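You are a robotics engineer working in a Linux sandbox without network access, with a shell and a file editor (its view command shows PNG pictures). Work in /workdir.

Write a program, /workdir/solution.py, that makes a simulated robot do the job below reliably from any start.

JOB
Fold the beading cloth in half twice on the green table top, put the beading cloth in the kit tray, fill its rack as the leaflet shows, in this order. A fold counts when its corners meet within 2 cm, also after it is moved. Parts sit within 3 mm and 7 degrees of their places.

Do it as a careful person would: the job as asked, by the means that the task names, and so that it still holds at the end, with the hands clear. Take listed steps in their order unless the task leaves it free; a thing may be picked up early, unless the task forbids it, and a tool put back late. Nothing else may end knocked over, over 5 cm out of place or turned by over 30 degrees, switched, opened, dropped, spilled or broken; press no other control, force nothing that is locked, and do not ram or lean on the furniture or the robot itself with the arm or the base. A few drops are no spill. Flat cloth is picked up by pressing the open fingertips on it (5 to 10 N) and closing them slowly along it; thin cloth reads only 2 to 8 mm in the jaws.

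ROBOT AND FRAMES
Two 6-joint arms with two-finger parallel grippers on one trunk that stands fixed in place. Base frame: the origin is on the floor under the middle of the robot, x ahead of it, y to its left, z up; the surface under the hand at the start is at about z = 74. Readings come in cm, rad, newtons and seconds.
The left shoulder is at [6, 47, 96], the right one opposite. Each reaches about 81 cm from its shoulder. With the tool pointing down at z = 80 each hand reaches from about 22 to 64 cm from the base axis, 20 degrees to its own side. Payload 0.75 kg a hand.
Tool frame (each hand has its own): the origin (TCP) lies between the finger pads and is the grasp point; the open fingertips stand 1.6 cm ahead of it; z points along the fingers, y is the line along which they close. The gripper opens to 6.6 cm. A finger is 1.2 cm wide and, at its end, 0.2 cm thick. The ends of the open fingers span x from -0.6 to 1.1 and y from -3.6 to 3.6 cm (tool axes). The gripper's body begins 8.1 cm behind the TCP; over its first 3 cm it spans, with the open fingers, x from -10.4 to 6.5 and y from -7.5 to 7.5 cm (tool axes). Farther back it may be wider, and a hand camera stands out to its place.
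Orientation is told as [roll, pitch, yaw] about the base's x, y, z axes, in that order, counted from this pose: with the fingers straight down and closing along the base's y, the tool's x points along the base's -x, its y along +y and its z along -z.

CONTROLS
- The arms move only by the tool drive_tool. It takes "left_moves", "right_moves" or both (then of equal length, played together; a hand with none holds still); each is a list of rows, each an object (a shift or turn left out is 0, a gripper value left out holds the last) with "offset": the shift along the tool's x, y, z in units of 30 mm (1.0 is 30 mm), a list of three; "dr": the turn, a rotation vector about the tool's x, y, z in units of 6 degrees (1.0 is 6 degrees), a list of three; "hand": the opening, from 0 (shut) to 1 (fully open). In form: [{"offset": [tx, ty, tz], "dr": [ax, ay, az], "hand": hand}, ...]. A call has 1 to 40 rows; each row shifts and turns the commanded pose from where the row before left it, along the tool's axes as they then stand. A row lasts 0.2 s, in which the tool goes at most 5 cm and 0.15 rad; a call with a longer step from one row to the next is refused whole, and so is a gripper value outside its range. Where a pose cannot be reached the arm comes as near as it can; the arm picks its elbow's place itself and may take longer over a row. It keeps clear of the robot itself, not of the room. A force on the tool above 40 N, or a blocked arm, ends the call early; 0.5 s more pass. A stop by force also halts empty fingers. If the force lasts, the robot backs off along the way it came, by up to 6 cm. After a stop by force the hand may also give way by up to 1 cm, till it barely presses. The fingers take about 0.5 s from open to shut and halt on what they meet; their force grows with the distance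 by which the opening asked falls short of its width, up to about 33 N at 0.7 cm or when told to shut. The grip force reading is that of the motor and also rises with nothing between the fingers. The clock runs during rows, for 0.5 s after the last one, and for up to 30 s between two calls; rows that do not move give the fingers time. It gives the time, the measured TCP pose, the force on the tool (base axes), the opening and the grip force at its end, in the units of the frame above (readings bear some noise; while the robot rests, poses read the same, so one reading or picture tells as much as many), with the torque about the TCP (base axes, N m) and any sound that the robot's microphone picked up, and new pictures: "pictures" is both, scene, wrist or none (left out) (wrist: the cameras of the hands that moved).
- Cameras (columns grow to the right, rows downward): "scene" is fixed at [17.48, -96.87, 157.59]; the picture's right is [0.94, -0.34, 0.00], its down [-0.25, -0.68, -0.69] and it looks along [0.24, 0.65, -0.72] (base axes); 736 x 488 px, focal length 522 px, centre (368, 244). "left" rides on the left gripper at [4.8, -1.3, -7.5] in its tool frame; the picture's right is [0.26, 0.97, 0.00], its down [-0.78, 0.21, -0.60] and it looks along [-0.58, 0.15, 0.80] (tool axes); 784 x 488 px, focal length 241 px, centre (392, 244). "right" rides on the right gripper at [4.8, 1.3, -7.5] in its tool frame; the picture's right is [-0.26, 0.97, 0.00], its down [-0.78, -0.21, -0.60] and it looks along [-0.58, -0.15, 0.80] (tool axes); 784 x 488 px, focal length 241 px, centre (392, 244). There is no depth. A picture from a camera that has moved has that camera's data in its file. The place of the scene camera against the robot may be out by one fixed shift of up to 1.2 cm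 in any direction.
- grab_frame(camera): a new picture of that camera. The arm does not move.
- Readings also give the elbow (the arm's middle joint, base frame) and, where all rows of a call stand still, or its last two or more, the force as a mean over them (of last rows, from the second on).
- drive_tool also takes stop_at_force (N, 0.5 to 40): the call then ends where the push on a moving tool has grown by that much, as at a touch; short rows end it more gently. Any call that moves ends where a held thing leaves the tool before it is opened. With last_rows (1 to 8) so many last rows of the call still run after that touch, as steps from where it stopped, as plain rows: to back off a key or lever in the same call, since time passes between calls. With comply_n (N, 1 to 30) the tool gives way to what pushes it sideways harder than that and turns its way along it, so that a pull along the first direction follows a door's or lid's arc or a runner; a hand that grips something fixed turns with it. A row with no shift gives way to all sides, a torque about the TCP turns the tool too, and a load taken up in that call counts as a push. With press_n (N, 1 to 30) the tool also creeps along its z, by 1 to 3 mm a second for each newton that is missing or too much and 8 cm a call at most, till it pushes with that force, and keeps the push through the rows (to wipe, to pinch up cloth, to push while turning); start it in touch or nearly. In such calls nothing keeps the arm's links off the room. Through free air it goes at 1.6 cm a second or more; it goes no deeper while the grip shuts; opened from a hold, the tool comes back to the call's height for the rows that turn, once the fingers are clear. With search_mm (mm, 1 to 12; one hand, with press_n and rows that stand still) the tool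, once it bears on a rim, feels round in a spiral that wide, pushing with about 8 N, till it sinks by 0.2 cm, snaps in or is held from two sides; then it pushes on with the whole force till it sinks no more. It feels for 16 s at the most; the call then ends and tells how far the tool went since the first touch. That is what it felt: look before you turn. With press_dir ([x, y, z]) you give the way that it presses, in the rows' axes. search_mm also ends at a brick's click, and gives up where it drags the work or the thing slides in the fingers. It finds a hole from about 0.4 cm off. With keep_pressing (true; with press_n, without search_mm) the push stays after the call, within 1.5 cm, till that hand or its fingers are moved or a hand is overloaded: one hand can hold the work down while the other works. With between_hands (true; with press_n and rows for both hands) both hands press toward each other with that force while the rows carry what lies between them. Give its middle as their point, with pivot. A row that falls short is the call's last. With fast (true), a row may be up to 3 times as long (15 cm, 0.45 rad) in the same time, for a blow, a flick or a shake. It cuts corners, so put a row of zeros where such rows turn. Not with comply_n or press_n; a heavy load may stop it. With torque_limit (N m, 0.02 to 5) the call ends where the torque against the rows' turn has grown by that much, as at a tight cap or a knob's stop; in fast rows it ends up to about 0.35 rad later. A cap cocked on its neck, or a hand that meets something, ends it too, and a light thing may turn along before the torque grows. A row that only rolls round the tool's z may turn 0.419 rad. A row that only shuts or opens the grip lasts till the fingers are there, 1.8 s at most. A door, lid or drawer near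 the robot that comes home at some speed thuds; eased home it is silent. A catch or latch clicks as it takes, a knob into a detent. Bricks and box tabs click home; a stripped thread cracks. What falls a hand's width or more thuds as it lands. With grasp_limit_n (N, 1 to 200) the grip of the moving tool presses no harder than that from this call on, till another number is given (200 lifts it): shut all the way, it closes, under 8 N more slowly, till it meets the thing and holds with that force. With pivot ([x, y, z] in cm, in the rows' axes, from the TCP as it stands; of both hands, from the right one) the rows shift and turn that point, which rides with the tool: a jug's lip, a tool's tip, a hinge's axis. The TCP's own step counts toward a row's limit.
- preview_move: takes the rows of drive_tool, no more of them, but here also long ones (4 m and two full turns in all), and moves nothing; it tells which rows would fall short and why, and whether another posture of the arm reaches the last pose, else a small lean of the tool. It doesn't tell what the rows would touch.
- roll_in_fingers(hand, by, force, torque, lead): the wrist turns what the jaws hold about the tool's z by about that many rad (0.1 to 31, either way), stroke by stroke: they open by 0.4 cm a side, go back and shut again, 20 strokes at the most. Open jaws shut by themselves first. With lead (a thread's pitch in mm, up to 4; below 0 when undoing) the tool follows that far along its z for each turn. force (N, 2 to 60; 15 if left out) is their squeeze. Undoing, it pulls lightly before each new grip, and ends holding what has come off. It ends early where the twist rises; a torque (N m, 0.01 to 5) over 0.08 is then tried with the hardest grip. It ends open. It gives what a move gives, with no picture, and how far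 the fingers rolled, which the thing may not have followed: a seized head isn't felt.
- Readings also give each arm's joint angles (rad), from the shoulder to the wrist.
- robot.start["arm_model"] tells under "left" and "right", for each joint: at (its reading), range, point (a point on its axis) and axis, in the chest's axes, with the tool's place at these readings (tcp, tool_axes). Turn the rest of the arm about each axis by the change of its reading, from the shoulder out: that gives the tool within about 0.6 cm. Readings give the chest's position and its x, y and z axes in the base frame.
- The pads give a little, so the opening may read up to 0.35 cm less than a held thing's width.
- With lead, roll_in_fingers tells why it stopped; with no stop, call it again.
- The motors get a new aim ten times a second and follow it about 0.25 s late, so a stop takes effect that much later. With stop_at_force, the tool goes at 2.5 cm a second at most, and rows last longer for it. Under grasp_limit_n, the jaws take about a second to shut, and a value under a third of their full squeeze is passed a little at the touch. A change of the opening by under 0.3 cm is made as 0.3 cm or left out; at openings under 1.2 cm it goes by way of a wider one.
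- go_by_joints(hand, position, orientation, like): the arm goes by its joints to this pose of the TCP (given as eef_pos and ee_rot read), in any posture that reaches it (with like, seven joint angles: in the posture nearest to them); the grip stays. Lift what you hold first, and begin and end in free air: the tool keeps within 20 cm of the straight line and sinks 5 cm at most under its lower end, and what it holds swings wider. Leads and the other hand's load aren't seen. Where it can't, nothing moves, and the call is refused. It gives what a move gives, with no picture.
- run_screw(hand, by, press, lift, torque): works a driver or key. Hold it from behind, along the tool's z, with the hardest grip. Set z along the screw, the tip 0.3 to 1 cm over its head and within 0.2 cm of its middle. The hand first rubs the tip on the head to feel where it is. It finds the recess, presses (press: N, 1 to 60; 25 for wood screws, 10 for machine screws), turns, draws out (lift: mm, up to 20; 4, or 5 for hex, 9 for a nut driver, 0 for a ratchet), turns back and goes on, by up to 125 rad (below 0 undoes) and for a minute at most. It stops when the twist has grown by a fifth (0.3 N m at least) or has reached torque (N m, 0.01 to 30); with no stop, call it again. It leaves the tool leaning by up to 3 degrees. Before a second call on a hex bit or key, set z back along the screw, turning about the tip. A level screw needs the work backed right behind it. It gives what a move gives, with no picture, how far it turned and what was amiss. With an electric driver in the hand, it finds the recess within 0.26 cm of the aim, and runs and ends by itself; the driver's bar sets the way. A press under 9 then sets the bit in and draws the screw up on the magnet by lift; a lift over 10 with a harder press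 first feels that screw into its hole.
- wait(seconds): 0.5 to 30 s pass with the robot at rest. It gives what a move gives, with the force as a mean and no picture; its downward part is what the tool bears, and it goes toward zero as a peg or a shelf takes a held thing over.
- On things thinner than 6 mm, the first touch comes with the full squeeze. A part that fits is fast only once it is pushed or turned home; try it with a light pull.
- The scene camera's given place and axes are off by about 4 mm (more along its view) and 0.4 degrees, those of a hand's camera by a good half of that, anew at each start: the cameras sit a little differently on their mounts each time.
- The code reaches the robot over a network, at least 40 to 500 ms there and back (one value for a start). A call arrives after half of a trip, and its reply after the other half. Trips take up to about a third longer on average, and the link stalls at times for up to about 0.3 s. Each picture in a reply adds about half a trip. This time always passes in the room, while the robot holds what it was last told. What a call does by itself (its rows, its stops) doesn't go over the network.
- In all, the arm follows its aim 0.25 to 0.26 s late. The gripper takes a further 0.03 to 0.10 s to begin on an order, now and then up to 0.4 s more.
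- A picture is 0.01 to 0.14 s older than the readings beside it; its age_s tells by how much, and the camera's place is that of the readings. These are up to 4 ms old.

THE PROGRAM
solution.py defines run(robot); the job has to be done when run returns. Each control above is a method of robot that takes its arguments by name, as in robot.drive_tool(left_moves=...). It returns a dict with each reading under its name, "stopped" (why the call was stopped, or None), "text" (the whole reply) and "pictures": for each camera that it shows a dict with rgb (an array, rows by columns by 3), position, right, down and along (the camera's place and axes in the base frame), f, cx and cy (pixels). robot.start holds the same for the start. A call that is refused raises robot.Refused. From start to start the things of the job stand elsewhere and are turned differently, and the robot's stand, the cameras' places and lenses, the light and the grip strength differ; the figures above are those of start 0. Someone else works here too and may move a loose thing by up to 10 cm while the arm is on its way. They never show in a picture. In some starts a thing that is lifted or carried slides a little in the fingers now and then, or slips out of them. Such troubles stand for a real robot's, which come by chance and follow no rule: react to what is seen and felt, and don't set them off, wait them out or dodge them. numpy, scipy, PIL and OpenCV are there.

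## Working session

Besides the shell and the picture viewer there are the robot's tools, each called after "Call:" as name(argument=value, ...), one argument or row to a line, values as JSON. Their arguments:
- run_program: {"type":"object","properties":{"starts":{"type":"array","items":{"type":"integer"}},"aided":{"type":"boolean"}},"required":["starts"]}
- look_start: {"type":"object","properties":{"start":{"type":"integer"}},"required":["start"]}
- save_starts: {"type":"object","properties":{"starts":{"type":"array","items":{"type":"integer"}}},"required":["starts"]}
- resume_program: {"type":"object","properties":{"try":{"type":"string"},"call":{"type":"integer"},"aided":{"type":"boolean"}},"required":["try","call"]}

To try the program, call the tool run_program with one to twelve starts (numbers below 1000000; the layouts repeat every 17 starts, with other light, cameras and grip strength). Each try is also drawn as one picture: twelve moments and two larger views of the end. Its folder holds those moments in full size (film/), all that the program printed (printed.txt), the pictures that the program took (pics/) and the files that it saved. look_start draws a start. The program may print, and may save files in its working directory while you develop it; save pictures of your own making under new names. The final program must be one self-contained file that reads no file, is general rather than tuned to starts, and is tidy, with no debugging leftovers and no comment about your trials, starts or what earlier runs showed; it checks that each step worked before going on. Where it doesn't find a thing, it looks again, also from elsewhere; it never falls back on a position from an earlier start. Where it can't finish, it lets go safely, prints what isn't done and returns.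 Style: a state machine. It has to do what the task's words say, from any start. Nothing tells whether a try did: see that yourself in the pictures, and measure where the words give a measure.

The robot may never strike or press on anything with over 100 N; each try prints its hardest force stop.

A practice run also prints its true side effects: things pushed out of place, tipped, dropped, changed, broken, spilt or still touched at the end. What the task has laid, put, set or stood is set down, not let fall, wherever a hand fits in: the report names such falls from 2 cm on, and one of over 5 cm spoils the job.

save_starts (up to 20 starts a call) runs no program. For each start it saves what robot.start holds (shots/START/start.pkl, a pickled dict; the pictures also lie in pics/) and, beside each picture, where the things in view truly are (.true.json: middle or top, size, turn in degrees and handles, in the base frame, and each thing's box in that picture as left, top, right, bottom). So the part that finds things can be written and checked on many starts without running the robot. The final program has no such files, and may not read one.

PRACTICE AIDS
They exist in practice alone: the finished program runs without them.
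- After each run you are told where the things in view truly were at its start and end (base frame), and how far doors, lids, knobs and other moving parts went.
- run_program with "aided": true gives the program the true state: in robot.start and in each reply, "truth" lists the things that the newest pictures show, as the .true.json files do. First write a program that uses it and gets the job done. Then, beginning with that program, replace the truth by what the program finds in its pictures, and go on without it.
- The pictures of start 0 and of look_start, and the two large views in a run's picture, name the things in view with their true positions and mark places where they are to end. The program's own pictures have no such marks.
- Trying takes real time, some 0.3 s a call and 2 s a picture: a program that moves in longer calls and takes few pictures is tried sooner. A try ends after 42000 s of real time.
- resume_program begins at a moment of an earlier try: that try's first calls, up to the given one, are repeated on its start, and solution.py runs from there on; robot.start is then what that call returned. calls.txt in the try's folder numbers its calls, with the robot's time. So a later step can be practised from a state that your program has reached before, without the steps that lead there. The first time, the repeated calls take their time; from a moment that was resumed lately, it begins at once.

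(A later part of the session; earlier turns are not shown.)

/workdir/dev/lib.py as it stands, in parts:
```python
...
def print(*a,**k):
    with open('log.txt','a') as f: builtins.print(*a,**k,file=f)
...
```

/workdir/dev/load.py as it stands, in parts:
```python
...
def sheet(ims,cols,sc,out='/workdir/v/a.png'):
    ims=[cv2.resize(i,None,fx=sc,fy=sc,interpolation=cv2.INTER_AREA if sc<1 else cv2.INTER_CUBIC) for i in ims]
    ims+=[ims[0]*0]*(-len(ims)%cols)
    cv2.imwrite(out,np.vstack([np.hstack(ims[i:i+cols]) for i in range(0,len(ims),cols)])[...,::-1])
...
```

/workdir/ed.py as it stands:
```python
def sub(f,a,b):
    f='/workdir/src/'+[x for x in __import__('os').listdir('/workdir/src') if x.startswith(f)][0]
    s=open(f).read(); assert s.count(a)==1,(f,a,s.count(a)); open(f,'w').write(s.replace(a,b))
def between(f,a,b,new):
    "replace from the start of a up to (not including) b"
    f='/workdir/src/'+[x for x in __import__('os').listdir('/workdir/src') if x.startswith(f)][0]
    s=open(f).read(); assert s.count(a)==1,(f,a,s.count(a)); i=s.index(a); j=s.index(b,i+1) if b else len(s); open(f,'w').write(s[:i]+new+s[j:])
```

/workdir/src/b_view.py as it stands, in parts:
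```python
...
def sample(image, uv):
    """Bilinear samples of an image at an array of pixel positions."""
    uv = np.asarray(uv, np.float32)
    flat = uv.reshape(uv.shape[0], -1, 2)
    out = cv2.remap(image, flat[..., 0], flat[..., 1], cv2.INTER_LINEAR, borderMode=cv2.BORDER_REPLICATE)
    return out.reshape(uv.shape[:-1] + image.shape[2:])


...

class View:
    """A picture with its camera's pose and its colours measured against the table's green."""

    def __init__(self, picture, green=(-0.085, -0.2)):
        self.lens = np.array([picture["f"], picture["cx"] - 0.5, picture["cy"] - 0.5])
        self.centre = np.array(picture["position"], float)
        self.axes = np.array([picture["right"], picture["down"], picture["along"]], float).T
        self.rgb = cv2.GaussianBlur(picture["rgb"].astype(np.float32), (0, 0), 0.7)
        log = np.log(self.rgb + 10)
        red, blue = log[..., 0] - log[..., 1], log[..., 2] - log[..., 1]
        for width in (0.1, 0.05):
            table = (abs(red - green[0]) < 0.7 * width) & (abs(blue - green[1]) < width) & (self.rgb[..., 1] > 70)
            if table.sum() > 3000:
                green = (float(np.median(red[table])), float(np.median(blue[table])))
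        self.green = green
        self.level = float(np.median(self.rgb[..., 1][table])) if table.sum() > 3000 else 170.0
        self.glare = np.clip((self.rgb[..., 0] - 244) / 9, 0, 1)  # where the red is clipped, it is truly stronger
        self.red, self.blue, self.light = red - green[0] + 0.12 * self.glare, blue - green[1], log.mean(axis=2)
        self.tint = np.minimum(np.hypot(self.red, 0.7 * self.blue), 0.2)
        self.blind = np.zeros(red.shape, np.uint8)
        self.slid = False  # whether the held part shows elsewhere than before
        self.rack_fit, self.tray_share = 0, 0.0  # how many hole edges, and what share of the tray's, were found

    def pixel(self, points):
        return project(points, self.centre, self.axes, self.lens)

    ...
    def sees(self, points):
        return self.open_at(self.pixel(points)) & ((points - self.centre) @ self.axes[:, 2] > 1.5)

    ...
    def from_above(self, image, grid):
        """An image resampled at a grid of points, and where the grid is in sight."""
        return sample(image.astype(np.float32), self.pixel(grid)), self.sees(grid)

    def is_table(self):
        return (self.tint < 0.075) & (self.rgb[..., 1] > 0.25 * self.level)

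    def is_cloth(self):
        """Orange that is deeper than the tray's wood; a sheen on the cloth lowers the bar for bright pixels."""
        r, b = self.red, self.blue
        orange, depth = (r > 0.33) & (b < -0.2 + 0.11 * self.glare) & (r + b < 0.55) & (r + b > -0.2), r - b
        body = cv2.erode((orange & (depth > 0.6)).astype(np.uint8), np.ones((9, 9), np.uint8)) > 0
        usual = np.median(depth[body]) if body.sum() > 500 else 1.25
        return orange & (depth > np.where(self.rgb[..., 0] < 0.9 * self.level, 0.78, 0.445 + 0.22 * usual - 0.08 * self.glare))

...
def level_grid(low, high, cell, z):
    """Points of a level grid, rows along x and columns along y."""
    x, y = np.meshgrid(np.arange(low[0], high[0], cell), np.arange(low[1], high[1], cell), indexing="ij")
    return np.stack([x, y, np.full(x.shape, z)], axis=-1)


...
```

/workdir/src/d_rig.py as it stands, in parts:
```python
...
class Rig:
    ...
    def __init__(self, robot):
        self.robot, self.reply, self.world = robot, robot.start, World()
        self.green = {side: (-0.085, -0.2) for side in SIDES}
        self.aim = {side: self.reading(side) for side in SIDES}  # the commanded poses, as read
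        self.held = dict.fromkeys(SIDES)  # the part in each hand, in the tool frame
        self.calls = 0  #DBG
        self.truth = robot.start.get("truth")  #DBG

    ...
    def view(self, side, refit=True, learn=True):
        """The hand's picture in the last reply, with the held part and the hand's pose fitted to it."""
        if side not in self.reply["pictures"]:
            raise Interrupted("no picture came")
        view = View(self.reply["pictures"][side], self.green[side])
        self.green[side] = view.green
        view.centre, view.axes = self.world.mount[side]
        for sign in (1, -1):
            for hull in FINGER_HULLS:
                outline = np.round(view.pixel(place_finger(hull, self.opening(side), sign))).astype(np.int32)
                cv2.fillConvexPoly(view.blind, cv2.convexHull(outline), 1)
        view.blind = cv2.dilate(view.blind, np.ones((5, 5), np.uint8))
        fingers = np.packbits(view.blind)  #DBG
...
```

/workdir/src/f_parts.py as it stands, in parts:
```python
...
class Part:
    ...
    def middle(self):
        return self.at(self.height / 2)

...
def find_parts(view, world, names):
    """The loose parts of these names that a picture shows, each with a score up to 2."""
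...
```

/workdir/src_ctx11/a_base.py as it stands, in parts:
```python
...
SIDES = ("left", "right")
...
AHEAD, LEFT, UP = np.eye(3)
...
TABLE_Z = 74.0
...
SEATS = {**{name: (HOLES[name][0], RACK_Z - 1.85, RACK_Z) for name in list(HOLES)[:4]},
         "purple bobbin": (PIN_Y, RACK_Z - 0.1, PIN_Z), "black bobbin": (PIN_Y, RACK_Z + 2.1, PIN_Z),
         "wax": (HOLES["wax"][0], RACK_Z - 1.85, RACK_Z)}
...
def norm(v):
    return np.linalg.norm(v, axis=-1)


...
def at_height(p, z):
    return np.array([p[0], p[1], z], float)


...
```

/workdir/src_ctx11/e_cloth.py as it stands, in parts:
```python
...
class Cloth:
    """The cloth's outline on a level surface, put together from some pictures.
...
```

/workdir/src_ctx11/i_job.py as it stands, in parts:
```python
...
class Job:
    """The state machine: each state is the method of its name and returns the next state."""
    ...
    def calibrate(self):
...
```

```bash
cd /workdir; cat src/f_parts.py; ls shots | wc -l; ls runs | tail -30
```

```text
# -------------------------------------------------------------------- parts

class Part:
    """A round part: a stack of cylinders (from, to, radius, look) along an axis from its foot."""

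    def __init__(self, name, foot, axis=UP):
        self.name, self.foot, self.axis = name, np.array(foot, float), unit(axis)
        self.height, self.sections = SHAPES[name]
        self.radius = max(section[2] for section in self.sections)
        self.range, self.score = np.inf, 0.0  # from how far it was seen, and how well

    def at(self, height):
        return self.foot + self.axis * height

    @property
    def middle(self):
        return self.at(self.height / 2)

    @property
    def upright(self):
        return self.axis[2] > 0.9

    def moved(self, shift, rotation=np.eye(3), about=0.0):
        """The part shifted, and turned about the point at this height of its axis."""
        axis = rotation @ self.axis
        return Part(self.name, self.at(about) + shift - axis * about, axis)

    def into(self, p, R):
        return Part(self.name, R.T @ (self.foot - p), R.T @ self.axis)

    def out_of(self, p, R):
        return Part(self.name, p + R @ self.foot, R @ self.axis)

    def depth_of(self, points):
        """How deep points lie in the part; below zero they are outside."""
        z = (points - self.foot) @ self.axis
        r = norm(points - self.foot - z[..., None] * self.axis)
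        return np.max([np.minimum(radius - r, np.minimum(z - low, high - z)) for low, high, radius, _ in self.sections], axis=0)

    def outlines(self, view, margin=0.0):
        """Each section's look and its outline in the picture, the farthest first."""
        ring = circle(np.zeros(3), 1.0, self.axis, 20)[0]
        for low, high, radius, look in sorted(self.sections, key=lambda s: -norm(self.at((s[0] + s[1]) / 2) - view.centre)):
            rims = np.vstack([self.at(z) + ring * (radius + margin) for z in (low - margin, high + margin)])
            yield look, cv2.convexHull(view.pixel(rims).clip(-2000, 2000).astype(np.float32))[:, 0]

    def cover(self, view, margin):
        """Mask the part in a picture."""
        if (self.middle - view.centre) @ view.axes[:, 2] > self.height / 2 + 1:
            for _, outline in self.outlines(view, margin):
                cv2.fillConvexPoly(view.blind, np.round(outline).astype(np.int32), 1)

    def match(self, view):
        """The area in cm2 by which the picture's colours speak for the part, and its area in sight."""
        outlines = list(self.outlines(view))
        corners = np.vstack([outline for _, outline in outlines])
        low = np.floor(corners.min(axis=0)).astype(int)
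        size = np.ceil(corners.max(axis=0)).astype(int) - low + 1
        if size.max() > 400:
            return 0.0, 0.0
        labels = np.zeros(size[::-1], np.uint8)
        for k, (_, outline) in enumerate(outlines):
            cv2.fillConvexPoly(labels, np.round((outline - low) * 16).astype(np.int32), k + 1, shift=4)
        votes = count = 0.0
        for k, (look, _) in enumerate(outlines):
            uv = np.argwhere(labels == k + 1)[:, ::-1] + low
            u, v = uv[view.open_at(uv)].T
            votes, count = votes + view.looks[look][v, u].sum(), count + len(u)
        cell = ((self.middle - view.centre) @ view.axes[:, 2] / view.lens[0]) ** 2
        return votes * cell, count * cell

    def matched(self, view, shifts, axes=(), about=0.0):
        """The part moved along shifts, and turned about axes, to where its colours agree best."""
        part, best = self, self.match(view)[0]
        for size in (0.8, 0.4, 0.2, 0.1):
            steps = [(s * size * np.asarray(d), np.eye(3)) for d in shifts for s in (1, -1)]
            steps += [(np.zeros(3), turn(s * size * 0.3 * np.asarray(a))) for a in axes for s in (1, -1)]
            for _ in range(4):
                rated = [(other.match(view)[0], other) for other in (part.moved(*step, about) for step in steps)]
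                score, other = max(rated, key=lambda pair: pair[0])
                if score <= best:
                    break
                part, best = other, score
        return part

    def spill(self, view, look):
        """The share of the part's close surroundings that has this look too."""
        outline = cv2.convexHull(np.vstack([outline for _, outline in self.outlines(view, 0.8)]))[:, 0]
        uv = np.linspace(outline, np.roll(outline, 1, axis=0), 4, endpoint=False).reshape(-1, 2)
        weight = np.tile(norm(outline - np.roll(outline, 1, axis=0)), 4) * view.open_at(uv)
        return float((sample(view.looks[look], uv) > 0) @ weight / (weight.sum() + 1.0))

    def wrong_way(self, view):
        """How little the upper end of a lying part looks like its top.

        A tube's cap is smoother than its beads and the needle case has a brass ring;
        the wax is alike at both ends, so the one that faces the robot is taken.
        """
        aside = unit(np.cross(self.axis, view.centre - self.foot)) * self.radius
        arc = np.array([turn(self.axis * angle) @ aside for angle in np.linspace(-2.2, -0.94, 9)])

        def bands(image, low, high, count):
            return sample(image, view.pixel(self.at(np.linspace(low, high, count)[:, None, None]) + arc))

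        if self.name.endswith("tube"):
            return np.median(bands(view.light, 5.48, 6.1, 5).std(axis=0))
        if self.name == "needle case":
            return -np.ptp(np.median(bands(view.light - view.blue, 4.2, 5.3, 12), axis=1))
        return self.axis[0]

    def edges(self, eye):
        """Points and tangents of the edges that show from a camera's place."""
        level = (eye - self.foot) @ self.axis
        aside = eye - self.at(level)
        found = []
        for low, high, radius, _ in self.sections:
            for z, faces_eye in ((low, level < low), (high, level > high)):
                points, tangents = circle(self.at(z), radius, self.axis, 40)
                front = (points - self.at(z)) @ aside > radius ** 2
                found.append((points[front != faces_eye], tangents[front != faces_eye]))
            if norm(aside) > 1.2 * radius:
                for angle in np.array([1, -1]) * np.arccos(radius / norm(aside)):
                    rim = turn(self.axis * angle) @ unit(aside) * radius
                    found.append(segment(self.at(low) + rim, self.at(high) + rim, int(2.5 * (high - low)) + 1))
        points, tangents = (np.vstack(column) for column in zip(*found))
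        rays = points[:, None] + unit(eye - points)[:, None] * np.arange(0.1, 7, 0.15)[:, None]
        shown = self.depth_of(rays).max(axis=1) < 0.02
        return points[shown], tangents[shown]

    def trace(self, view):
        """The share of the topmost section's edges that a picture shows just where they are due."""
        points, tangents = self.edges(view.centre)
        top = ((points - self.foot) @ self.axis > self.sections[-1][0] - 0.01) & view.sees(points)
        if top.sum() < 3:
            return 0.0
        offset, strength = scan(view.rgb, *view.edge_normals(points[top], tangents[top]), 3)
        return float(((abs(offset) < 1.2) & (strength > 0.04 * view.level)).mean())

    def slid(self, view, about):
        """Where a held part's edges show best after it has slid and turned between the pads."""
        shifts = np.stack(np.meshgrid(np.arange(-0.6, 0.61, 0.06), 0.0, np.arange(-0.8, 1.6, 0.1)), axis=-1).reshape(-1, 3)
        rated = []
        for angle in np.radians(np.arange(-22, 22.1, 1.0)):
            part = self.moved(np.zeros(3), turn(LEFT * angle), about)
            points, tangents = part.edges(view.centre)
            normal, uv = view.edge_normals(points, tangents)[1], view.pixel(points + shifts[:, None])
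            step = norm(sample(view.rgb, uv + 1.3 * normal) - sample(view.rgb, uv - 1.3 * normal)) / view.level
            seen = view.open_at(uv)
            score = (np.minimum(step, 0.16) * seen).sum(axis=1) / (seen.sum(axis=1) + 15)
            rated.append((score.max() - 0.02 * abs(angle), part.moved(shifts[score.argmax()])))
        return max(rated, key=lambda pair: pair[0])[1]

    def fitted(self, view, spread, frame=np.eye(3), about=0.0, reaches=(5, 3, 2)):
        """The part laid on its edges in a picture, and the share of them that were found.

        spread tells how far it may shift along, and turn about, the axes of frame.
        """
        x, share = np.zeros(6), 0.0
        precision = np.diag(np.array(spread, float) ** -2.0)
        pivot = self.at(about)

        def part(e):
            return self.moved(frame @ e[:3], turn(frame @ e[3:]), about)

        def misfit(e):
            return ((view.pixel(pivot + frame @ e[:3] + arms @ turn(frame @ e[3:]).T) - found) * normal).sum(axis=1)

        for reach in reaches:
            points, tangents = part(x).edges(view.centre)
            seen = view.sees(points)
            if seen.sum() < 8:
                return self, 0.0
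            uv, normal = view.edge_normals(points[seen], tangents[seen])
            offset, strength = scan(view.rgb, uv, normal, reach)
            hit = strength > 0.04 * view.level
            arms = ((points[seen] - pivot - frame @ x[:3]) @ turn(frame @ x[3:]))[hit]
            found, normal = (uv + normal * offset[:, None])[hit], normal[hit]
            if hit.sum() < 8:
                return self, 0.0
            x, _ = robust_fit(misfit, x, np.zeros(6), precision, max(reach / 3, 0.8), rounds=3)
            share = (abs(misfit(x)) < 1.2).sum() / seen.sum()
            view.fit = (0, 0, 0, found[abs(misfit(x)) < 1.2], found[abs(misfit(x)) >= 1.2])  #DBG
            view.pairs = (found, normal, points[seen][hit])  #DBG
        return part(x), share


def patches(name, view, world):
    """(section, pixel) for each patch on the table that looks like one of a part's opaque sections."""
    sections = [section for section in SHAPES[name][1] if not section[3].endswith("beads")]
    by_top = cv2.dilate((view.looks[sections[-1][3]] > 0).astype(np.uint8), np.ones((15, 15), np.uint8))
    for section in sections:
        mask = by_top * (view.looks[section[3]] > 0) * (view.blind == 0)
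        _, _, stats, centres = cv2.connectedComponentsWithStats(cv2.morphologyEx(mask, cv2.MORPH_OPEN, np.ones((3, 3), np.uint8)))
        for pixels, uv in zip(stats[1:, cv2.CC_STAT_AREA], centres[1:]):
            spot = view.on_plane(uv, TABLE_Z + 2.0)
            area = pixels * ((spot - view.centre) @ view.axes[:, 2] / view.lens[0]) ** 2
            if 0.4 < area < 60 and norm(spot - view.centre) < 55 and world.on_table(spot, -6.0):
                yield section, uv


def rest_poses(name, section, view, world, uv):
    """How a part may stand, and how it may lie, if this section of it shows at a pixel."""
    model = Part(name, np.zeros(3))
    low, high = section[:2]
    floor = float(world.floor(view.on_plane(uv, TABLE_Z + model.height / 2)))
    standing = Part(name, at_height(view.on_plane(uv, floor + 0.3 * low + 0.7 * high), floor))
    spot = view.on_plane(uv, floor + model.radius)
    lying = [Part(name, spot - toward(a) * (low + high) / 2, toward(a)) for a in np.radians(np.arange(0, 360, 20))]
    return [standing] + sorted(lying, key=lambda part: -part.match(view)[0])[:2]


def settled_on_edges(part, view):
    """A resting part fitted to a picture, and the share of its edges that were found."""
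    spread = (0.4, 0.4, 0.07, 0.002, 0.002, 0.002 if part.upright else 0.1)
    return part.fitted(view, spread, about=part.height / 2)


def is_at(part, view):
    """Whether a picture shows a resting part where it is thought to be."""
    seen, share = settled_on_edges(part.matched(view, (AHEAD, LEFT)), view)
    dbg("     is_at", seen.middle - part.middle, "%.2f %.1f/%.1f" % (share, *seen.match(view)))  #DBG
    return share > 0.2 and seen.match(view)[0] > 0 and norm(seen.middle - part.middle) < 1.0


def in_the_jaws(part, view):
    """A held part fitted to a picture in the tool frame; it may have slid or turned between the pads."""
    pads = float((PAD - part.foot) @ part.axis)
    fits = [guess.fitted(view, (0.1, 0.03, 0.1, 0.006, 0.015, 0.006), about=pads, reaches=(3, 2))
            for guess in (part, part.slid(view, pads))]
    best, share = fits[int(fits[1][1] > fits[0][1] + 0.03)]
    if share < 0.4:
        return part
    best.score = best.trace(view)
    dbg("     held", best.foot, np.degrees(best.axis[:2]), "%.2f %.2f" % (fits[0][1], fits[1][1]))  #DBG
    return best


def find_parts(view, world, names):
    """The loose parts of these names that a picture shows, each with a score up to 2."""
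    candidates = []
    for name in names:
        for section, uv in patches(name, view, world):
            for guess in rest_poses(name, section, view, world, uv):
                part = guess.matched(view, (AHEAD, LEFT), () if guess.upright else (UP,), guess.height / 2)
                ways = [part]
                if not part.upright and not name.endswith("bobbin"):
                    ways.append(Part(name, part.at(part.height), -part.axis))
                part, share = min((settled_on_edges(way, view) for way in ways), key=lambda fit: fit[0].wrong_way(view))
                votes, in_sight = part.match(view)
                part.range = float(norm(part.middle - view.centre))
                likeness = share + votes / max(in_sight, 1.0) - 2 * part.spill(view, section[3])
                # From afar a standing part looks much like a lying one, and is the likelier.
                part.score = likeness - (0.0 if part.upright else 0.2 + 0.03 * max(part.range - 22, 0.0))
                part.why = "%.2f %.1f/%.1f %.2f" % (share, votes, in_sight, part.spill(view, section[3]))  #DBG
                whole = view.sees(part.edges(view.centre)[0]).mean() > 0.6
                plain = part.score > 0.7 or likeness > 1.1 and not world.in_tray(part.middle, 1.5)
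                if whole and plain and world.on_table(part.middle, 0.8):
                    candidates.append(part)
    view.candidates = candidates  #DBG
    found, seated = {}, [world.seat(name) for name in world.filled]
    for part in sorted(candidates, key=lambda part: -part.score):
        rays = view.centre + np.linspace(0.5, 1.5, 80)[:, None] * (part.middle - view.centre)
        if part.name not in found and all(other.depth_of(rays).max() < 0 for other in (*found.values(), *seated)):
            found[part.name] = part
    return found
117
041_start103
041_start4006
041_start5009
041_start5026
041_start5043
041_start5060
042_start3022
042_start3023
042_start3024
042_start6001
042_start6002
042_start6003
042_start6004
042_start6005
042_start6006
042_start6008
042_start6012
042_start6029
043_start3025
043_start3026
043_start3027
043_start3028
043_start3029
043_start3031
043_start6007
043_start6009
043_start6010
043_start6011
043_start6013
043_start6014
```

```bash
cd /workdir; cp -r src src_ctx12a; cat > t60.py <<'EOF'
exec(open('dev/load.py').read())
import json
rows=[]
for d in sorted(glob.glob('shots/*'),key=lambda s:int(s.split('/')[1])):
    try: st=pickle.load(open(d+'/start.pkl','rb'))
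    except Exception as e: continue
    for cam in ('scene','left','right'):
        pic=st['pictures'][cam]
        v=View(pic)
        # true table: find from json
        js=glob.glob(d+'/pics/*scene*.true.json')+glob.glob(d+'/*scene*.true.json')
        # geometric region: points surely on table, for any layout
        g=level_grid((32,-45),(75,50),1.0,74.0)
        uv=v.pixel(g); ok=v.sees(g)
        log=np.log(v.rgb+10); r=log[...,0]-log[...,1]; b=log[...,2]-log[...,1]
        R=sample(r,uv)[ok];B=sample(b,uv)[ok];G=sample(v.rgb[...,1].copy(),uv)[ok]
        k=(R+B<-0.1)&(G>50)&(R<0.1)
        rows.append((int(d.split('/')[1]),cam,np.median(R[k]),np.median(B[k]),np.median(G[k]),k.sum(),*v.green,v.level))
pickle.dump(rows,open('greens.pkl','wb'))
A=np.array([r[2:] for r in rows],float)
print(len(A)); print('red',np.percentile(A[:,0],[0,1,5,50,95,99,100])); print('blue',np.percentile(A[:,1],[0,1,5,50,95,99,100])); print('sum',np.percentile(A[:,0]+A[:,1],[0,1,5,50,95,99,100]));print('G',np.percentile(A[:,2],[0,1,5,50,95,99,100]))
np.set_printoptions(precision=3)
for r in rows:
    if abs(r[2]-r[6])>0.02 or abs(r[3]-r[7])>0.025: print(r[:2],np.array(r[2:]))
import matplotlib
EOF
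python3 t60.py 2>&1 | tail -40
```

```text
351
red [-0.17 -0.16 -0.13 -0.07 -0.03  0.    0.03]
blue [-0.77 -0.27 -0.25 -0.19 -0.13 -0.11 -0.08]
sum [-0.88 -0.33 -0.32 -0.27 -0.22 -0.19 -0.18]
G [ 60.92 142.56 150.33 176.37 213.44 231.99 242.66]
(2015, 'right') [  0.005  -0.268 169.037 975.     -0.085  -0.2   170.   ]
(2032, 'right') [ -0.03   -0.211 194.66  924.     -0.05   -0.226 177.176]
(6011, 'right') [  -0.161   -0.09   183.027 1709.      -0.085   -0.2    170.   ]
(7006, 'right') [  -0.169   -0.13   160.524 1804.      -0.09    -0.133  170.   ]
(7009, 'scene') [ -0.103  -0.773  60.916  29.     -0.085  -0.2   170.   ]
(7010, 'scene') [  -0.097   -0.107  203.364 2341.      -0.118   -0.113  199.261]
(7016, 'scene') [   0.028   -0.228  180.889 1739.      -0.085   -0.2    170.   ]
(7023, 'scene') [  -0.138   -0.077  194.505 1844.      -0.153   -0.113  144.088]
(7035, 'scene') [   0.01    -0.25   193.697 1260.      -0.085   -0.2    170.   ]
(7044, 'scene') [  -0.048   -0.152  227.332 2262.      -0.076   -0.186  208.698]
(7045, 'scene') [  -0.045   -0.203  224.974 1701.      -0.056   -0.23   196.615]
(7047, 'right') [ -0.054  -0.127 195.878 987.     -0.077  -0.169 177.898]
(7054, 'left') [   0.003   -0.252  189.814 1591.      -0.085   -0.2    170.   ]
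(7057, 'scene') [  -0.162   -0.106  179.903 2688.      -0.111   -0.138  170.   ]
Traceback (most recent call last):
  File "/workdir/t60.py", line 25, in <module>
    import matplotlib
ModuleNotFoundError: No module named 'matplotlib'
```

```bash
cd /workdir; cat > t61.py <<'EOF'
exec(open('dev/load.py').read())
ims=[]
for s,cam in ((7009,'scene'),(7016,'scene'),(7023,'scene'),(2015,'right'),(6011,'right'),(7054,'left')):
    st=pickle.load(open(f'shots/{s}/start.pkl','rb')); ims.append(cv2.resize(st['pictures'][cam]['rgb'],(736,488)))
sheet(ims,3,0.6)
EOF
python3 t61.py
```

```text
(no output)
```

View /workdir/v/a.png

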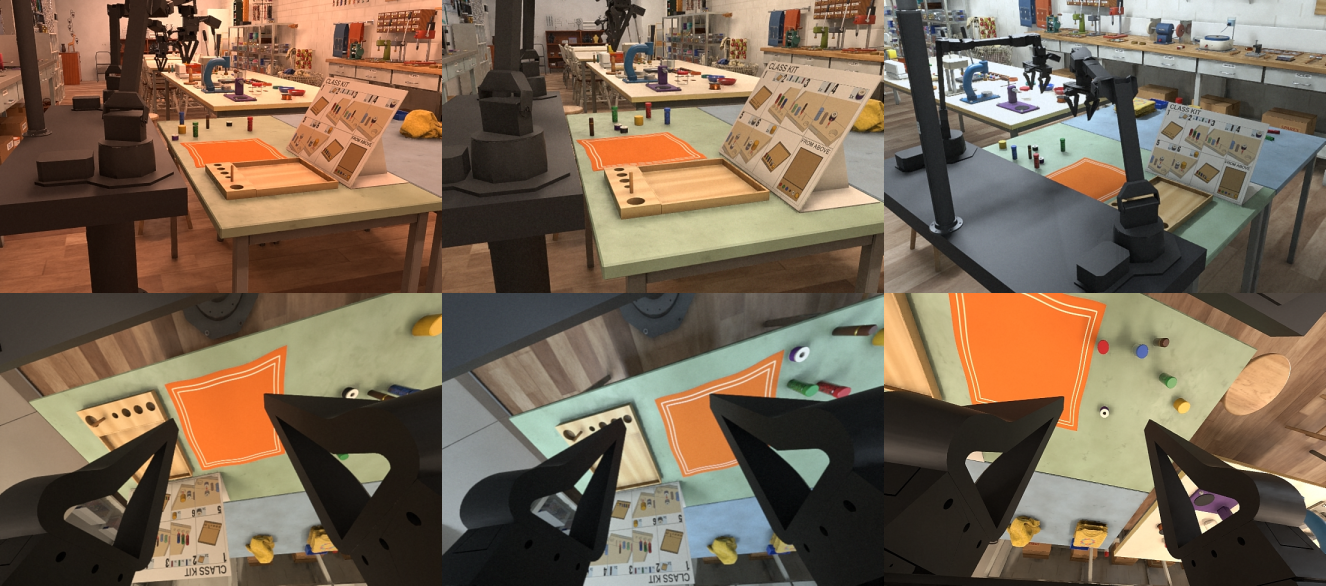

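```bash
cd /workdir; cat > t62.py <<'EOF'
exec(open('dev/load.py').read())
np.set_printoptions(precision=2)
rows=pickle.load(open('greens.pkl','rb'))
ref={(r[0],r[1]):r[2:5] for r in rows}
out=[]
for d in sorted(glob.glob('shots/*'),key=lambda s:int(s.split('/')[1])):
    s=int(d.split('/')[1]); st=pickle.load(open(d+'/start.pkl','rb'))
    for cam in ('scene','left','right'):
        rgb=cv2.GaussianBlur(st['pictures'][cam]['rgb'].astype(np.float32),(0,0),0.7)
        log=np.log(rgb+10); r=log[...,0]-log[...,1]; b=log[...,2]-log[...,1]
        k=(r+b<-0.12)&(rgb[...,1]>70)&(rgb.max(axis=2)<250)
        H,xe,ye=np.histogram2d(r[k],b[k],bins=(np.arange(-0.3,0.8,0.01),np.arange(-1.2,0.1,0.01)))
        H=cv2.GaussianBlur(H,(0,0),1.5)
        pk=np.argwhere((H==cv2.dilate(H,np.ones((9,9),np.uint8)))&(H>0.1*H.max()))
        pk=sorted(((H[i,j],xe[i]+.005,ye[j]+.005) for i,j in pk),reverse=True)
        out.append((s,cam,pk))
        t=ref[s,cam]
        if abs(pk[0][1]-t[0])>0.02 or abs(pk[0][2]-t[1])>0.03 : print(s,cam,np.array(t),[(int(a),round(x,2),round(y,2)) for a,x,y in pk[:4]])
pickle.dump(out,open('modes.pkl','wb'))
EOF
python3 t62.py 2>&1 | sed 's/np.float64//g' | tail -60
```

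```text
2032 right [ -0.03  -0.21 194.66] [(2455, (-0.05), (-0.23)), (565, (0.58), (-0.72)), (462, (0.23), (-0.43)), (460, (0.64), (-0.81))]
7009 scene [-0.1  -0.77 60.92] [(381, (0.21), (-0.34)), (45, (0.44), (-0.56))]
7023 right [ -0.1   -0.12 166.88] [(1457, (-0.12), (-0.13)), (1438, (-0.08), (-0.07)), (347, (0.16), (-0.3)), (279, (0.57), (-0.69))]
7038 scene [ -0.06  -0.26 173.63] [(969, (0.06), (-0.18)), (608, (-0.06), (-0.26)), (156, (0.15), (-0.33)), (125, (0.27), (-0.44))]
7044 scene [ -0.05  -0.15 227.33] [(989, (-0.07), (-0.18)), (513, (0.12), (-0.28)), (415, (0.08), (-0.21)), (327, (-0.08), (-0.27))]
7045 scene [ -0.04  -0.2  224.97] [(541, (-0.06), (-0.23)), (251, (0.14), (-0.3)), (222, (0.09), (-0.22)), (200, (0.23), (-0.43))]
7047 right [ -0.05  -0.13 195.88] [(1831, (-0.07), (-0.17)), (1522, (-0.05), (-0.1)), (365, (0.6), (-0.74)), (364, (0.18), (-0.32))]
```

```bash
cd /workdir; cat > /tmp/p.py <<'EOF'
from ed import *
sub('b','''class View:
    """A picture with its camera's pose and its colours measured against the table's green."""

    def __init__(self, picture, green=(-0.085, -0.2)):''','''def commonest_green(red, blue):
    """The commonest greenish colour under any colour cast; colours are log ratios of red and blue to green."""
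    steps = np.arange(-0.5, 0.3, 0.01)
    counts = np.histogram2d(red, blue, (steps, steps), weights=np.exp(-((red + blue + 0.3) / 0.12) ** 2))[0]
    i, j = np.unravel_index(cv2.GaussianBlur(counts, (0, 0), 1.5).argmax(), counts.shape)
    return steps[i], steps[j]


class View:
    """A picture with its camera's pose and its colours measured against the table's green."""

    def __init__(self, picture, green=None):''')
sub('b','''        for width in (0.1, 0.05):
            table = (abs(red - green[0]) < 0.7 * width) & (abs(blue - green[1]) < width) & (self.rgb[..., 1] > 70)
''','''        lit = self.rgb[..., 1] > 70
        green = green or commonest_green(red[lit], blue[lit])
        for width in (0.1, 0.05):
            table = (abs(red - green[0]) < 0.7 * width) & (abs(blue - green[1]) < width) & lit
''')
sub('d','''        self.green = {side: (-0.085, -0.2) for side in SIDES}
''','''        self.green = dict.fromkeys(SIDES)  # the table's colour in each hand's camera
''')
sub('d','''View(self.reply["pictures"][side], self.green[side])''','''View(self.reply["pictures"][side], self.green[side] if self.world.table_found else None)''')
EOF
PYTHONPATH=. python3 /tmp/p.py; python3 t60.py 2>&1 | head -30
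```

```text
351
red [-0.17 -0.16 -0.13 -0.07 -0.03  0.    0.03]
blue [-0.77 -0.27 -0.25 -0.19 -0.13 -0.11 -0.08]
sum [-0.88 -0.33 -0.32 -0.27 -0.22 -0.19 -0.18]
G [ 60.92 142.56 150.33 176.37 213.44 231.99 242.66]
(7009, 'scene') [ -0.103  -0.773  60.916  29.      0.219  -0.321 167.323]
(7044, 'scene') [  -0.048   -0.152  227.332 2262.      -0.075   -0.185  209.155]
(7045, 'scene') [  -0.045   -0.203  224.974 1701.      -0.056   -0.23   196.084]
(7047, 'right') [ -0.054  -0.127 195.878 987.     -0.075  -0.165 182.991]
Traceback (most recent call last):
  File "/workdir/t60.py", line 25, in <module>
    import matplotlib
ModuleNotFoundError: No module named 'matplotlib'
```

```bash
cd /workdir; cat smoke.py; ls shots/7009 shots/7009/pics; python3 - <<'EOF'
import json,glob
for t in json.load(open(glob.glob('/workdir/shots/7009/pics/*left*.true.json')[0])):
    print(str(t)[:260])
EOF
```

```text
# replays a start's first reply for every call: catches crashes on the way into the job
import os,pickle,sys
os.makedirs('/tmp/smoke_start3000',exist_ok=True); os.chdir('/tmp/smoke_start3000')
for f in os.listdir('.'): os.remove(f)
exec(open('/workdir/solution.py').read())
class Fake:
    class Refused(Exception): pass
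    def __init__(s): s.start=pickle.load(open('/workdir/shots/0/start.pkl','rb')); s.r=dict(s.start); s.n=0
    def drive_tool(s,**k):
        s.n+=1
        if s.n>14: raise SystemExit('smoke ok')
        s.r=dict(s.r)
        for side in SIDES:
            R=Rotation.from_euler('xyz',s.r[side+'_ee_rot']).as_matrix()@POINTING_DOWN; p=np.array(s.r[side+'_eef_pos'])
            for row in k.get(side+'_moves',[]): p,R=p+R@row.get('offset',(0,0,0))*3,R@turn(np.radians(row.get('dr',(0,0,0)))*6)
            s.r[side+'_eef_pos']=p.tolist(); s.r[side+'_ee_rot']=Rotation.from_matrix(R@POINTING_DOWN).as_euler('xyz').tolist()
        return s.r
try: run(Fake())
finally: os.system('grep -s -E "CRASH|SHORT" log.txt | cut -c1-600 | head -12')
shots/7009:
pics
start.pkl

shots/7009/pics:
000_left.json
000_left.png
000_left.true.json
000_right.json
000_right.png
000_right.true.json
000_scene.json
000_scene.png
000_scene.true.json
time_s
things
```

```bash
cd /workdir; python3 - <<'EOF'
import json,glob
for t in json.load(open('/workdir/shots/7009/pics/000_left.true.json'))['things']:
    print(str(t)[:300])
EOF
```

```text
{'name': 'beading cloth', 'centre': [44.7, -4.2, 74.1], 'corners': [[60.5, 11.9, 74.1], [28.2, 12.7, 74.1], [28.1, -19.7, 74.1], [60.4, -20.3, 74.1]], 'top_z': 74.3, 'own_corners': [[28.2, 12.7, 74.1], [28.1, -19.7, 74.1], [60.4, -20.3, 74.1], [60.5, 11.9, 74.1]], 'lies_open': 1.0}
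{'name': 'green table top', 'top': [54.5, -2.0, 74.0], 'size': [119.0, 59.0], 'yaw': -90.0}
{'name': 'kit tray', 'top': [50.0, -35.5, 74.5], 'size': [22.6, 22.6], 'yaw': -90.0}
{'name': 'sample tube', 'centre': [61.6, 25.1, 77.2], 'size': [2.5, 2.4, 6.4], 'yaw': -39.0, 'tilt': 0, 'foot_top_z': [74.0, 80.4]}
{'name': 'sample tube', 'centre': [36.2, 20.5, 77.2], 'size': [2.5, 2.4, 6.4], 'yaw': -32.0, 'tilt': 0, 'foot_top_z': [74.0, 80.4]}
{'name': 'sample tube', 'centre': [34.7, 45.3, 77.2], 'size': [2.5, 2.4, 6.4], 'yaw': -157.0, 'tilt': 0, 'foot_top_z': [74.0, 80.4], 'box': [45, 64, 138, 97]}
{'name': 'needle case', 'centre': [44.9, 35.3, 77.2], 'size': [1.6, 1.5, 6.5], 'yaw': -100.0, 'tilt': 0, 'foot_top_z': [74.0, 80.5], 'box': [0, 136, 70, 159]}
{'name': 'thread bobbin', 'centre': [27.2, 17.8, 75.1], 'size': [2.7, 2.7, 2.2], 'yaw': -12.0, 'tilt': 0, 'foot_top_z': [74.0, 76.2]}
{'name': 'thread bobbin', 'centre': [55.8, 37.7, 75.1], 'size': [2.7, 2.7, 2.2], 'yaw': -144.0, 'tilt': 0, 'foot_top_z': [74.0, 76.2]}
{'name': 'beeswax cake', 'centre': [32.0, 28.9, 75.7], 'size': [3.5, 3.3, 3.4], 'yaw': 170.0, 'tilt': 0, 'foot_top_z': [74.0, 77.4]}
```

```bash
cd /workdir; cat > t63.py <<'EOF'
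exec(open('dev/load.py').read())
import json
os.makedirs('/tmp/t63',exist_ok=True); os.chdir('/tmp/t63')
np.set_printoptions(precision=1)
class Fake:
    class Refused(Exception): pass
    def __init__(s,st): s.start=st
    def drive_tool(s,**k): return s.start
sel=[int(a) for a in sys.argv[1:]]
for d in sorted(glob.glob('/workdir/shots/*'),key=lambda s:int(s.split('/')[-1])):
    s=int(d.split('/')[-1])
    if sel and s not in sel: continue
    st=pickle.load(open(d+'/start.pkl','rb')); st['stopped']=None
    T=json.load(open(d+'/pics/000_left.true.json'))['things']+json.load(open(d+'/pics/000_right.true.json'))['things']+json.load(open(d+'/pics/000_scene.true.json'))['things']
    tt=[t for t in T if t['name']=='green table top'][0]['top']; cl=[t for t in T if t['name']=='beading cloth'][0]
    job=Job(Fake(st)); nxt=job.calibrate(); W=job.world; t0=W.table.copy()
    views=[job.rig.view(h) for h in SIDES]
    c=Cloth(views,at_height(W.table,0)-AHEAD*8)
    fits=[getattr(v,'fit',[0,0,0])[:3] for v in views]
    found=find_parts(views[0],W,list(SEATS))
    P=np.array([t['centre'] for t in T if t['name'] in('sample tube','needle case','thread bobbin','beeswax cake')])
    errs=[norm(P[:,:2]-p.middle[:2]).min() for p in found.values()]
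    bad=norm(W.table[:2]-tt[:2])>2 or min(f[0] for f in fits)<25 or (errs and max(errs)>3)
    print('BAD' if bad else 'ok ',s,nxt.name,t0[:2]-tt[:2],W.table[:2]-tt[:2],fits,c.folds,c.centre[:2]-cl['centre'][:2],len(found),'%.1f'%max(errs+[0]),np.array([v.green for v in views]).round(2).tolist(),flush=True)
EOF
OMP_NUM_THREADS=1 timeout 560 python3 t63.py > /tmp/t63.txt 2>&1; wc -l /tmp/t63.txt; grep -v '^ok' /tmp/t63.txt | cut -c1-220; grep -E ' (6011|2015|7006|7054|7009|7016|7023|7047|7038) ' /tmp/t63.txt | cut -c1-220
```

```text
41 /tmp/t63.txt
Traceback (most recent call last):
  File "/workdir/t63.py", line 15, in <module>
    tt=[t for t in T if t['name']=='green table top'][0]['top']; cl=[t for t in T if t['name']=='beading cloth'][0]
       ~~~~~~~~~~~~~~~~~~~~~~~~~~~~~~~~~~~~~~~~~~~~~~^^^
IndexError: list index out of range
ok  2015 FIND_TRAY [0.2 0.3] [ 0.3 -0.4] [(75, 75, 86), (41, 41, 66)] 0 [-0.4  0.1] 6 0.5 [[-0.08, -0.22], [0.0, -0.26]]
```

```bash
cd /workdir; python3 - <<'EOF'
s=open('t63.py').read()
s=s.replace("""tt=[t for t in T if t['name']=='green table top'][0]['top']; cl""","""tt=np.array({2:(49.5,3),16:(49.5,3),6:(59.5,3),10:(59.5,8),11:(59.5,-2),12:(49.5,-7),13:(54.5,8),14:(54.5,3)}.get(s%17,(54.5,-2))); cl""")
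open('t63.py','w').write(s)
EOF
OMP_NUM_THREADS=1 timeout 560 python3 t63.py > /tmp/t63.txt 2>&1; wc -l /tmp/t63.txt; grep -v '^ok' /tmp/t63.txt | cut -c1-220; grep -E ' (6011|2015|7006|7054|7009|7016|7023|7047|7038) ' /tmp/t63.txt | cut -c1-220
```

```text
117 /tmp/t63.txt
BAD 2021 FIND_TRAY [0.5 0. ] [0.3 0.2] [(20, 28, 33), (37, 37, 65)] 0 [-0.3 -1. ] 1 0.4 [[-0.13, -0.15], [-0.03, -0.21]]
BAD 7004 FIND_TRAY [ 0.5 -1.5] [-0.1 -2. ] [(62, 62, 65), (42, 42, 65)] 0 [-0.6 -1. ] 6 2.5 [[-0.05, -0.25], [-0.03, -0.26]]
BAD 7009 FIND_TRAY [0.5 0. ] [-0.2 -0.2] [(17, 31, 37), (121, 121, 156)] 0 [-0.8 -0.4] 2 1.6 [[-0.05, -0.19], [-0.04, -0.19]]
BAD 7015 FIND_TRAY [0. 0.] [-1.1 -1.5] [(19, 31, 36), (47, 47, 69)] None [-0.4 -4. ] 2 1.1 [[-0.05, -0.24], [-0.07, -0.22]]
BAD 7030 FIND_TRAY [ 0. 38.] [-0.2 38.1] [(76, 76, 139), (62, 63, 96)] 1 [-1.7  5.1] 6 0.5 [[-0.11, -0.17], [-0.12, -0.17]]
BAD 7038 FIND_TRAY [3.5 0.5] [ 1.1 -0. ] [(17, 21, 27), (43, 43, 66)] 0 [-0.  -0.5] 1 2.4 [[-0.11, -0.21], [-0.07, -0.24]]
ok  2015 FIND_TRAY [0.2 0.3] [ 0.3 -0.4] [(75, 75, 86), (41, 41, 66)] 0 [-0.4  0.1] 6 0.5 [[-0.08, -0.22], [0.0, -0.26]]
ok  6011 FIND_TRAY [0.5 0. ] [-0.3 -0.7] [(98, 98, 106), (33, 33, 62)] None [-0.4 -2.8] 7 0.8 [[-0.11, -0.17], [-0.17, -0.08]]
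ok  7006 FIND_TRAY [ 1.5 -0.5] [-0.1 -0.2] [(54, 54, 57), (74, 74, 101)] 0 [2.3 0.1] 5 0.5 [[-0.1, -0.16], [-0.19, -0.11]]
BAD 7009 FIND_TRAY [0.5 0. ] [-0.2 -0.2] [(17, 31, 37), (121, 121, 156)] 0 [-0.8 -0.4] 2 1.6 [[-0.05, -0.19], [-0.04, -0.19]]
ok  7016 FIND_TRAY [0.5 0. ] [-0.9  1.6] [(58, 58, 62), (85, 87, 120)] 0 [-1.   1.3] 6 2.1 [[-0.09, -0.19], [-0.11, -0.15]]
ok  7023 FIND_TRAY [2. 1.] [-0.3  0.3] [(46, 46, 66), (83, 88, 120)] 0 [0.2 0.3] 6 0.7 [[-0.11, -0.13], [-0.11, -0.11]]
BAD 7038 FIND_TRAY [3.5 0.5] [ 1.1 -0. ] [(17, 21, 27), (43, 43, 66)] 0 [-0.  -0.5] 1 2.4 [[-0.11, -0.21], [-0.07, -0.24]]
ok  7047 FIND_TRAY [1. 0.] [-0.1 -0.1] [(53, 54, 69), (95, 95, 129)] 0 [-1.4  0.3] 7 0.6 [[-0.1, -0.13], [-0.07, -0.16]]
ok  7054 FIND_TRAY [2.5 1. ] [-0.3 -0.7] [(90, 90, 95), (93, 93, 128)] 0 [-0.7  0.1] 6 0.5 [[0.01, -0.25], [-0.02, -0.22]]
```

```bash
cd /workdir; cat > t64.py <<'EOF'
exec(open('dev/load.py').read())
os.makedirs('/tmp/t63',exist_ok=True); os.chdir('/tmp/t63')
class Fake:
    class Refused(Exception): pass
    def __init__(s,st): s.start=st
    def drive_tool(s,**k): return s.start
ims=[]
for s in sys.argv[1:]:
    st=pickle.load(open(f'/workdir/shots/{s}/start.pkl','rb')); st['stopped']=None
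    job=Job(Fake(st)); job.calibrate(); job.world.table_found=False
    vs=[View(st['pictures']['scene'])]+[job.rig.view(h) for h in SIDES]
    for v in vs:
        ims.append(cv2.resize(v.rgb.astype(np.uint8),(736,488)))
    for v in vs:
        im=v.rgb.astype(np.uint8)//2; im[v.is_table()]=(0,255,0); ims.append(cv2.resize(im,(736,488))); print(v.green,v.level)
sheet(ims,3,0.6)
EOF
python3 t64.py 7030
```

```text
(-0.12225198745727539, -0.16940927505493164) 194.10647583007812
(-0.1103353500366211, -0.17450714111328125) 166.5692901611328
(-0.11841630935668945, -0.16528558731079102) 154.58731079101562
```

View /workdir/v/a.png

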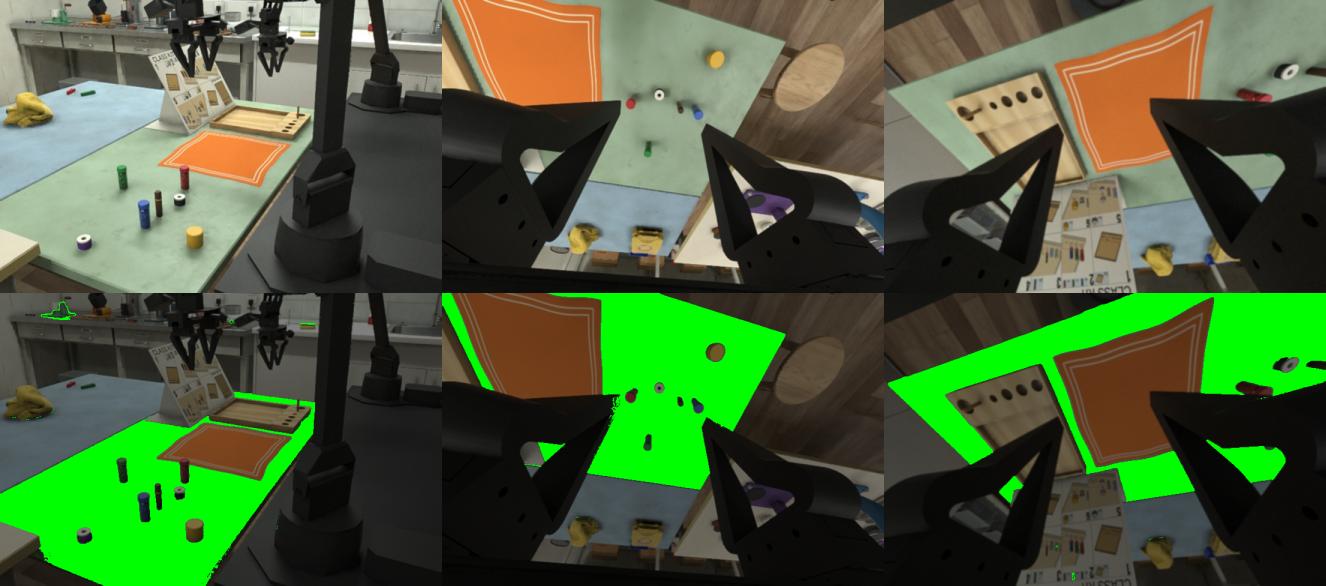

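```bash
cd /workdir; cat > t65.py <<'EOF'
exec(open('dev/load.py').read())
os.makedirs('/tmp/t63',exist_ok=True); os.chdir('/tmp/t63')
np.set_printoptions(precision=1)
class Fake:
    class Refused(Exception): pass
    def __init__(s,st): s.start=st
    def drive_tool(s,**k): return s.start
grid = level_grid((-30, -130), (150, 130), 1.0, TABLE_Z)
data={}
for d in sorted(glob.glob('/workdir/shots/*'),key=lambda s:int(s.split('/')[-1])):
    s=int(d.split('/')[-1])
    st=pickle.load(open(d+'/start.pkl','rb')); st['stopped']=None
    job=Job(Fake(st)); job.calibrate(); job.world.table_found=False
    vs=[View(st['pictures']['scene'])]+[job.rig.view(h) for h in SIDES]
    G=[];N=[]
    for view in vs:
        green, seen = view.from_above(view.is_table(), grid)
        unclear = (view.rgb.max(axis=2) < 0.35 * view.level) | (view.rgb[..., 1] > 248) | view.is_cloth()
        G.append(seen*green); N.append(seen*(1-green)*(1-view.from_above(unclear, grid)[0]))
    data[s]=(np.array(G,np.float16),np.array(N,np.float16))
pickle.dump(data,open('/tmp/votes.pkl','wb'))
EOF
OMP_NUM_THREADS=1 python3 t65.py; cat > t66.py <<'EOF'
exec(open('dev/load.py').read())
np.set_printoptions(precision=1)
data=pickle.load(open('/tmp/votes.pkl','rb'))
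grid = level_grid((-30, -130), (150, 130), 1.0, TABLE_Z)
for mode in ('sum','max'):
  for w in (0.4,0.25,0.15,0.08,0.03):
    E=[];M=[]
    for s,(G,N) in data.items():
        tt=np.array({2:(49.5,3),16:(49.5,3),6:(59.5,3),10:(59.5,8),11:(59.5,-2),12:(49.5,-7),13:(54.5,8),14:(54.5,3)}.get(s%17,(54.5,-2)))
        G=G.astype(np.float32);N=N.astype(np.float32)
        votes=(G-w*N).sum(0) if mode=='sum' else G.max(0)-w*N.max(0)*(1-G.max(0))
        score = cv2.boxFilter(votes, -1, (120,60), normalize=False, borderType=cv2.BORDER_CONSTANT)
        best = score > score.max() - 10
        E.append(grid[best].mean(axis=0)[:2]-tt)
        far=norm(grid[...,:2]-tt)>10
        M.append(score.max()-score[far].max())
    E=np.array(E); k=np.argsort(-norm(E))[:4]
    print(mode,w,'rms',np.sqrt((E**2).mean(0)),'worst',[(list(data)[i],E[i].round(1).tolist()) for i in k],'margin',np.percentile(M,[0,2,10,50]))
EOF
python3 t66.py
```

```text
sum 0.4 rms [1.3 3.9] worst [(7030, [0.0, 38.0]), (7059, [0.5, -5.0]), (7058, [1.5, 4.0]), (9, [0.5, -4.0])] margin [  0.  391.  491.6 675.2]
sum 0.25 rms [1.3 1.6] worst [(7059, [1.0, -5.0]), (7058, [1.5, 4.0]), (9, [0.5, -4.0]), (7027, [-0.5, -4.0])] margin [224.  348.2 442.2 624.6]
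sum 0.15 rms [1.3 1.6] worst [(7059, [1.0, -5.0]), (7058, [1.5, 4.0]), (7027, [-0.5, -4.0]), (9, [0.5, -3.5])] margin [315.3 332.1 403.7 576.7]
sum 0.08 rms [1.3 1.6] worst [(7059, [1.0, -5.0]), (7058, [1.5, 4.0]), (7027, [-0.5, -4.0]), (9, [0.5, -3.5])] margin [293.5 304.8 379.5 551.7]
sum 0.03 rms [1.3 1.6] worst [(7059, [1.2, -4.7]), (7058, [1.5, 4.0]), (7027, [-0.5, -4.0]), (9, [0.8, -3.7])] margin [259.5 285.5 364.2 532.9]
max 0.4 rms [1.2 1.6] worst [(7059, [0.5, -4.5]), (7038, [3.5, 2.0]), (7027, [-0.5, -4.0]), (7014, [1.5, -3.5])] margin [150.5 256.5 323.2 458.5]
max 0.25 rms [1.2 1.5] worst [(7059, [0.5, -4.5]), (7038, [3.5, 2.0]), (7027, [-0.5, -4.0]), (7011, [0.5, -3.5])] margin [134.9 228.5 292.4 415. ]
max 0.15 rms [1.2 1.6] worst [(7059, [0.8, -4.7]), (7038, [3.5, 2.5]), (7027, [-0.5, -4.0]), (7011, [0.5, -3.5])] margin [124.4 209.7 270.3 391. ]
max 0.08 rms [1.2 1.5] worst [(7059, [0.8, -4.7]), (7038, [3.5, 2.5]), (7027, [-0.5, -4.0]), (7011, [0.5, -3.5])] margin [117.1 196.4 249.8 375.5]
max 0.03 rms [1.2 1.5] worst [(7059, [0.8, -4.7]), (7038, [3.5, 2.5]), (7027, [-0.5, -4.0]), (7011, [0.5, -3.5])] margin [111.9 187.  235.1 359.7]
```

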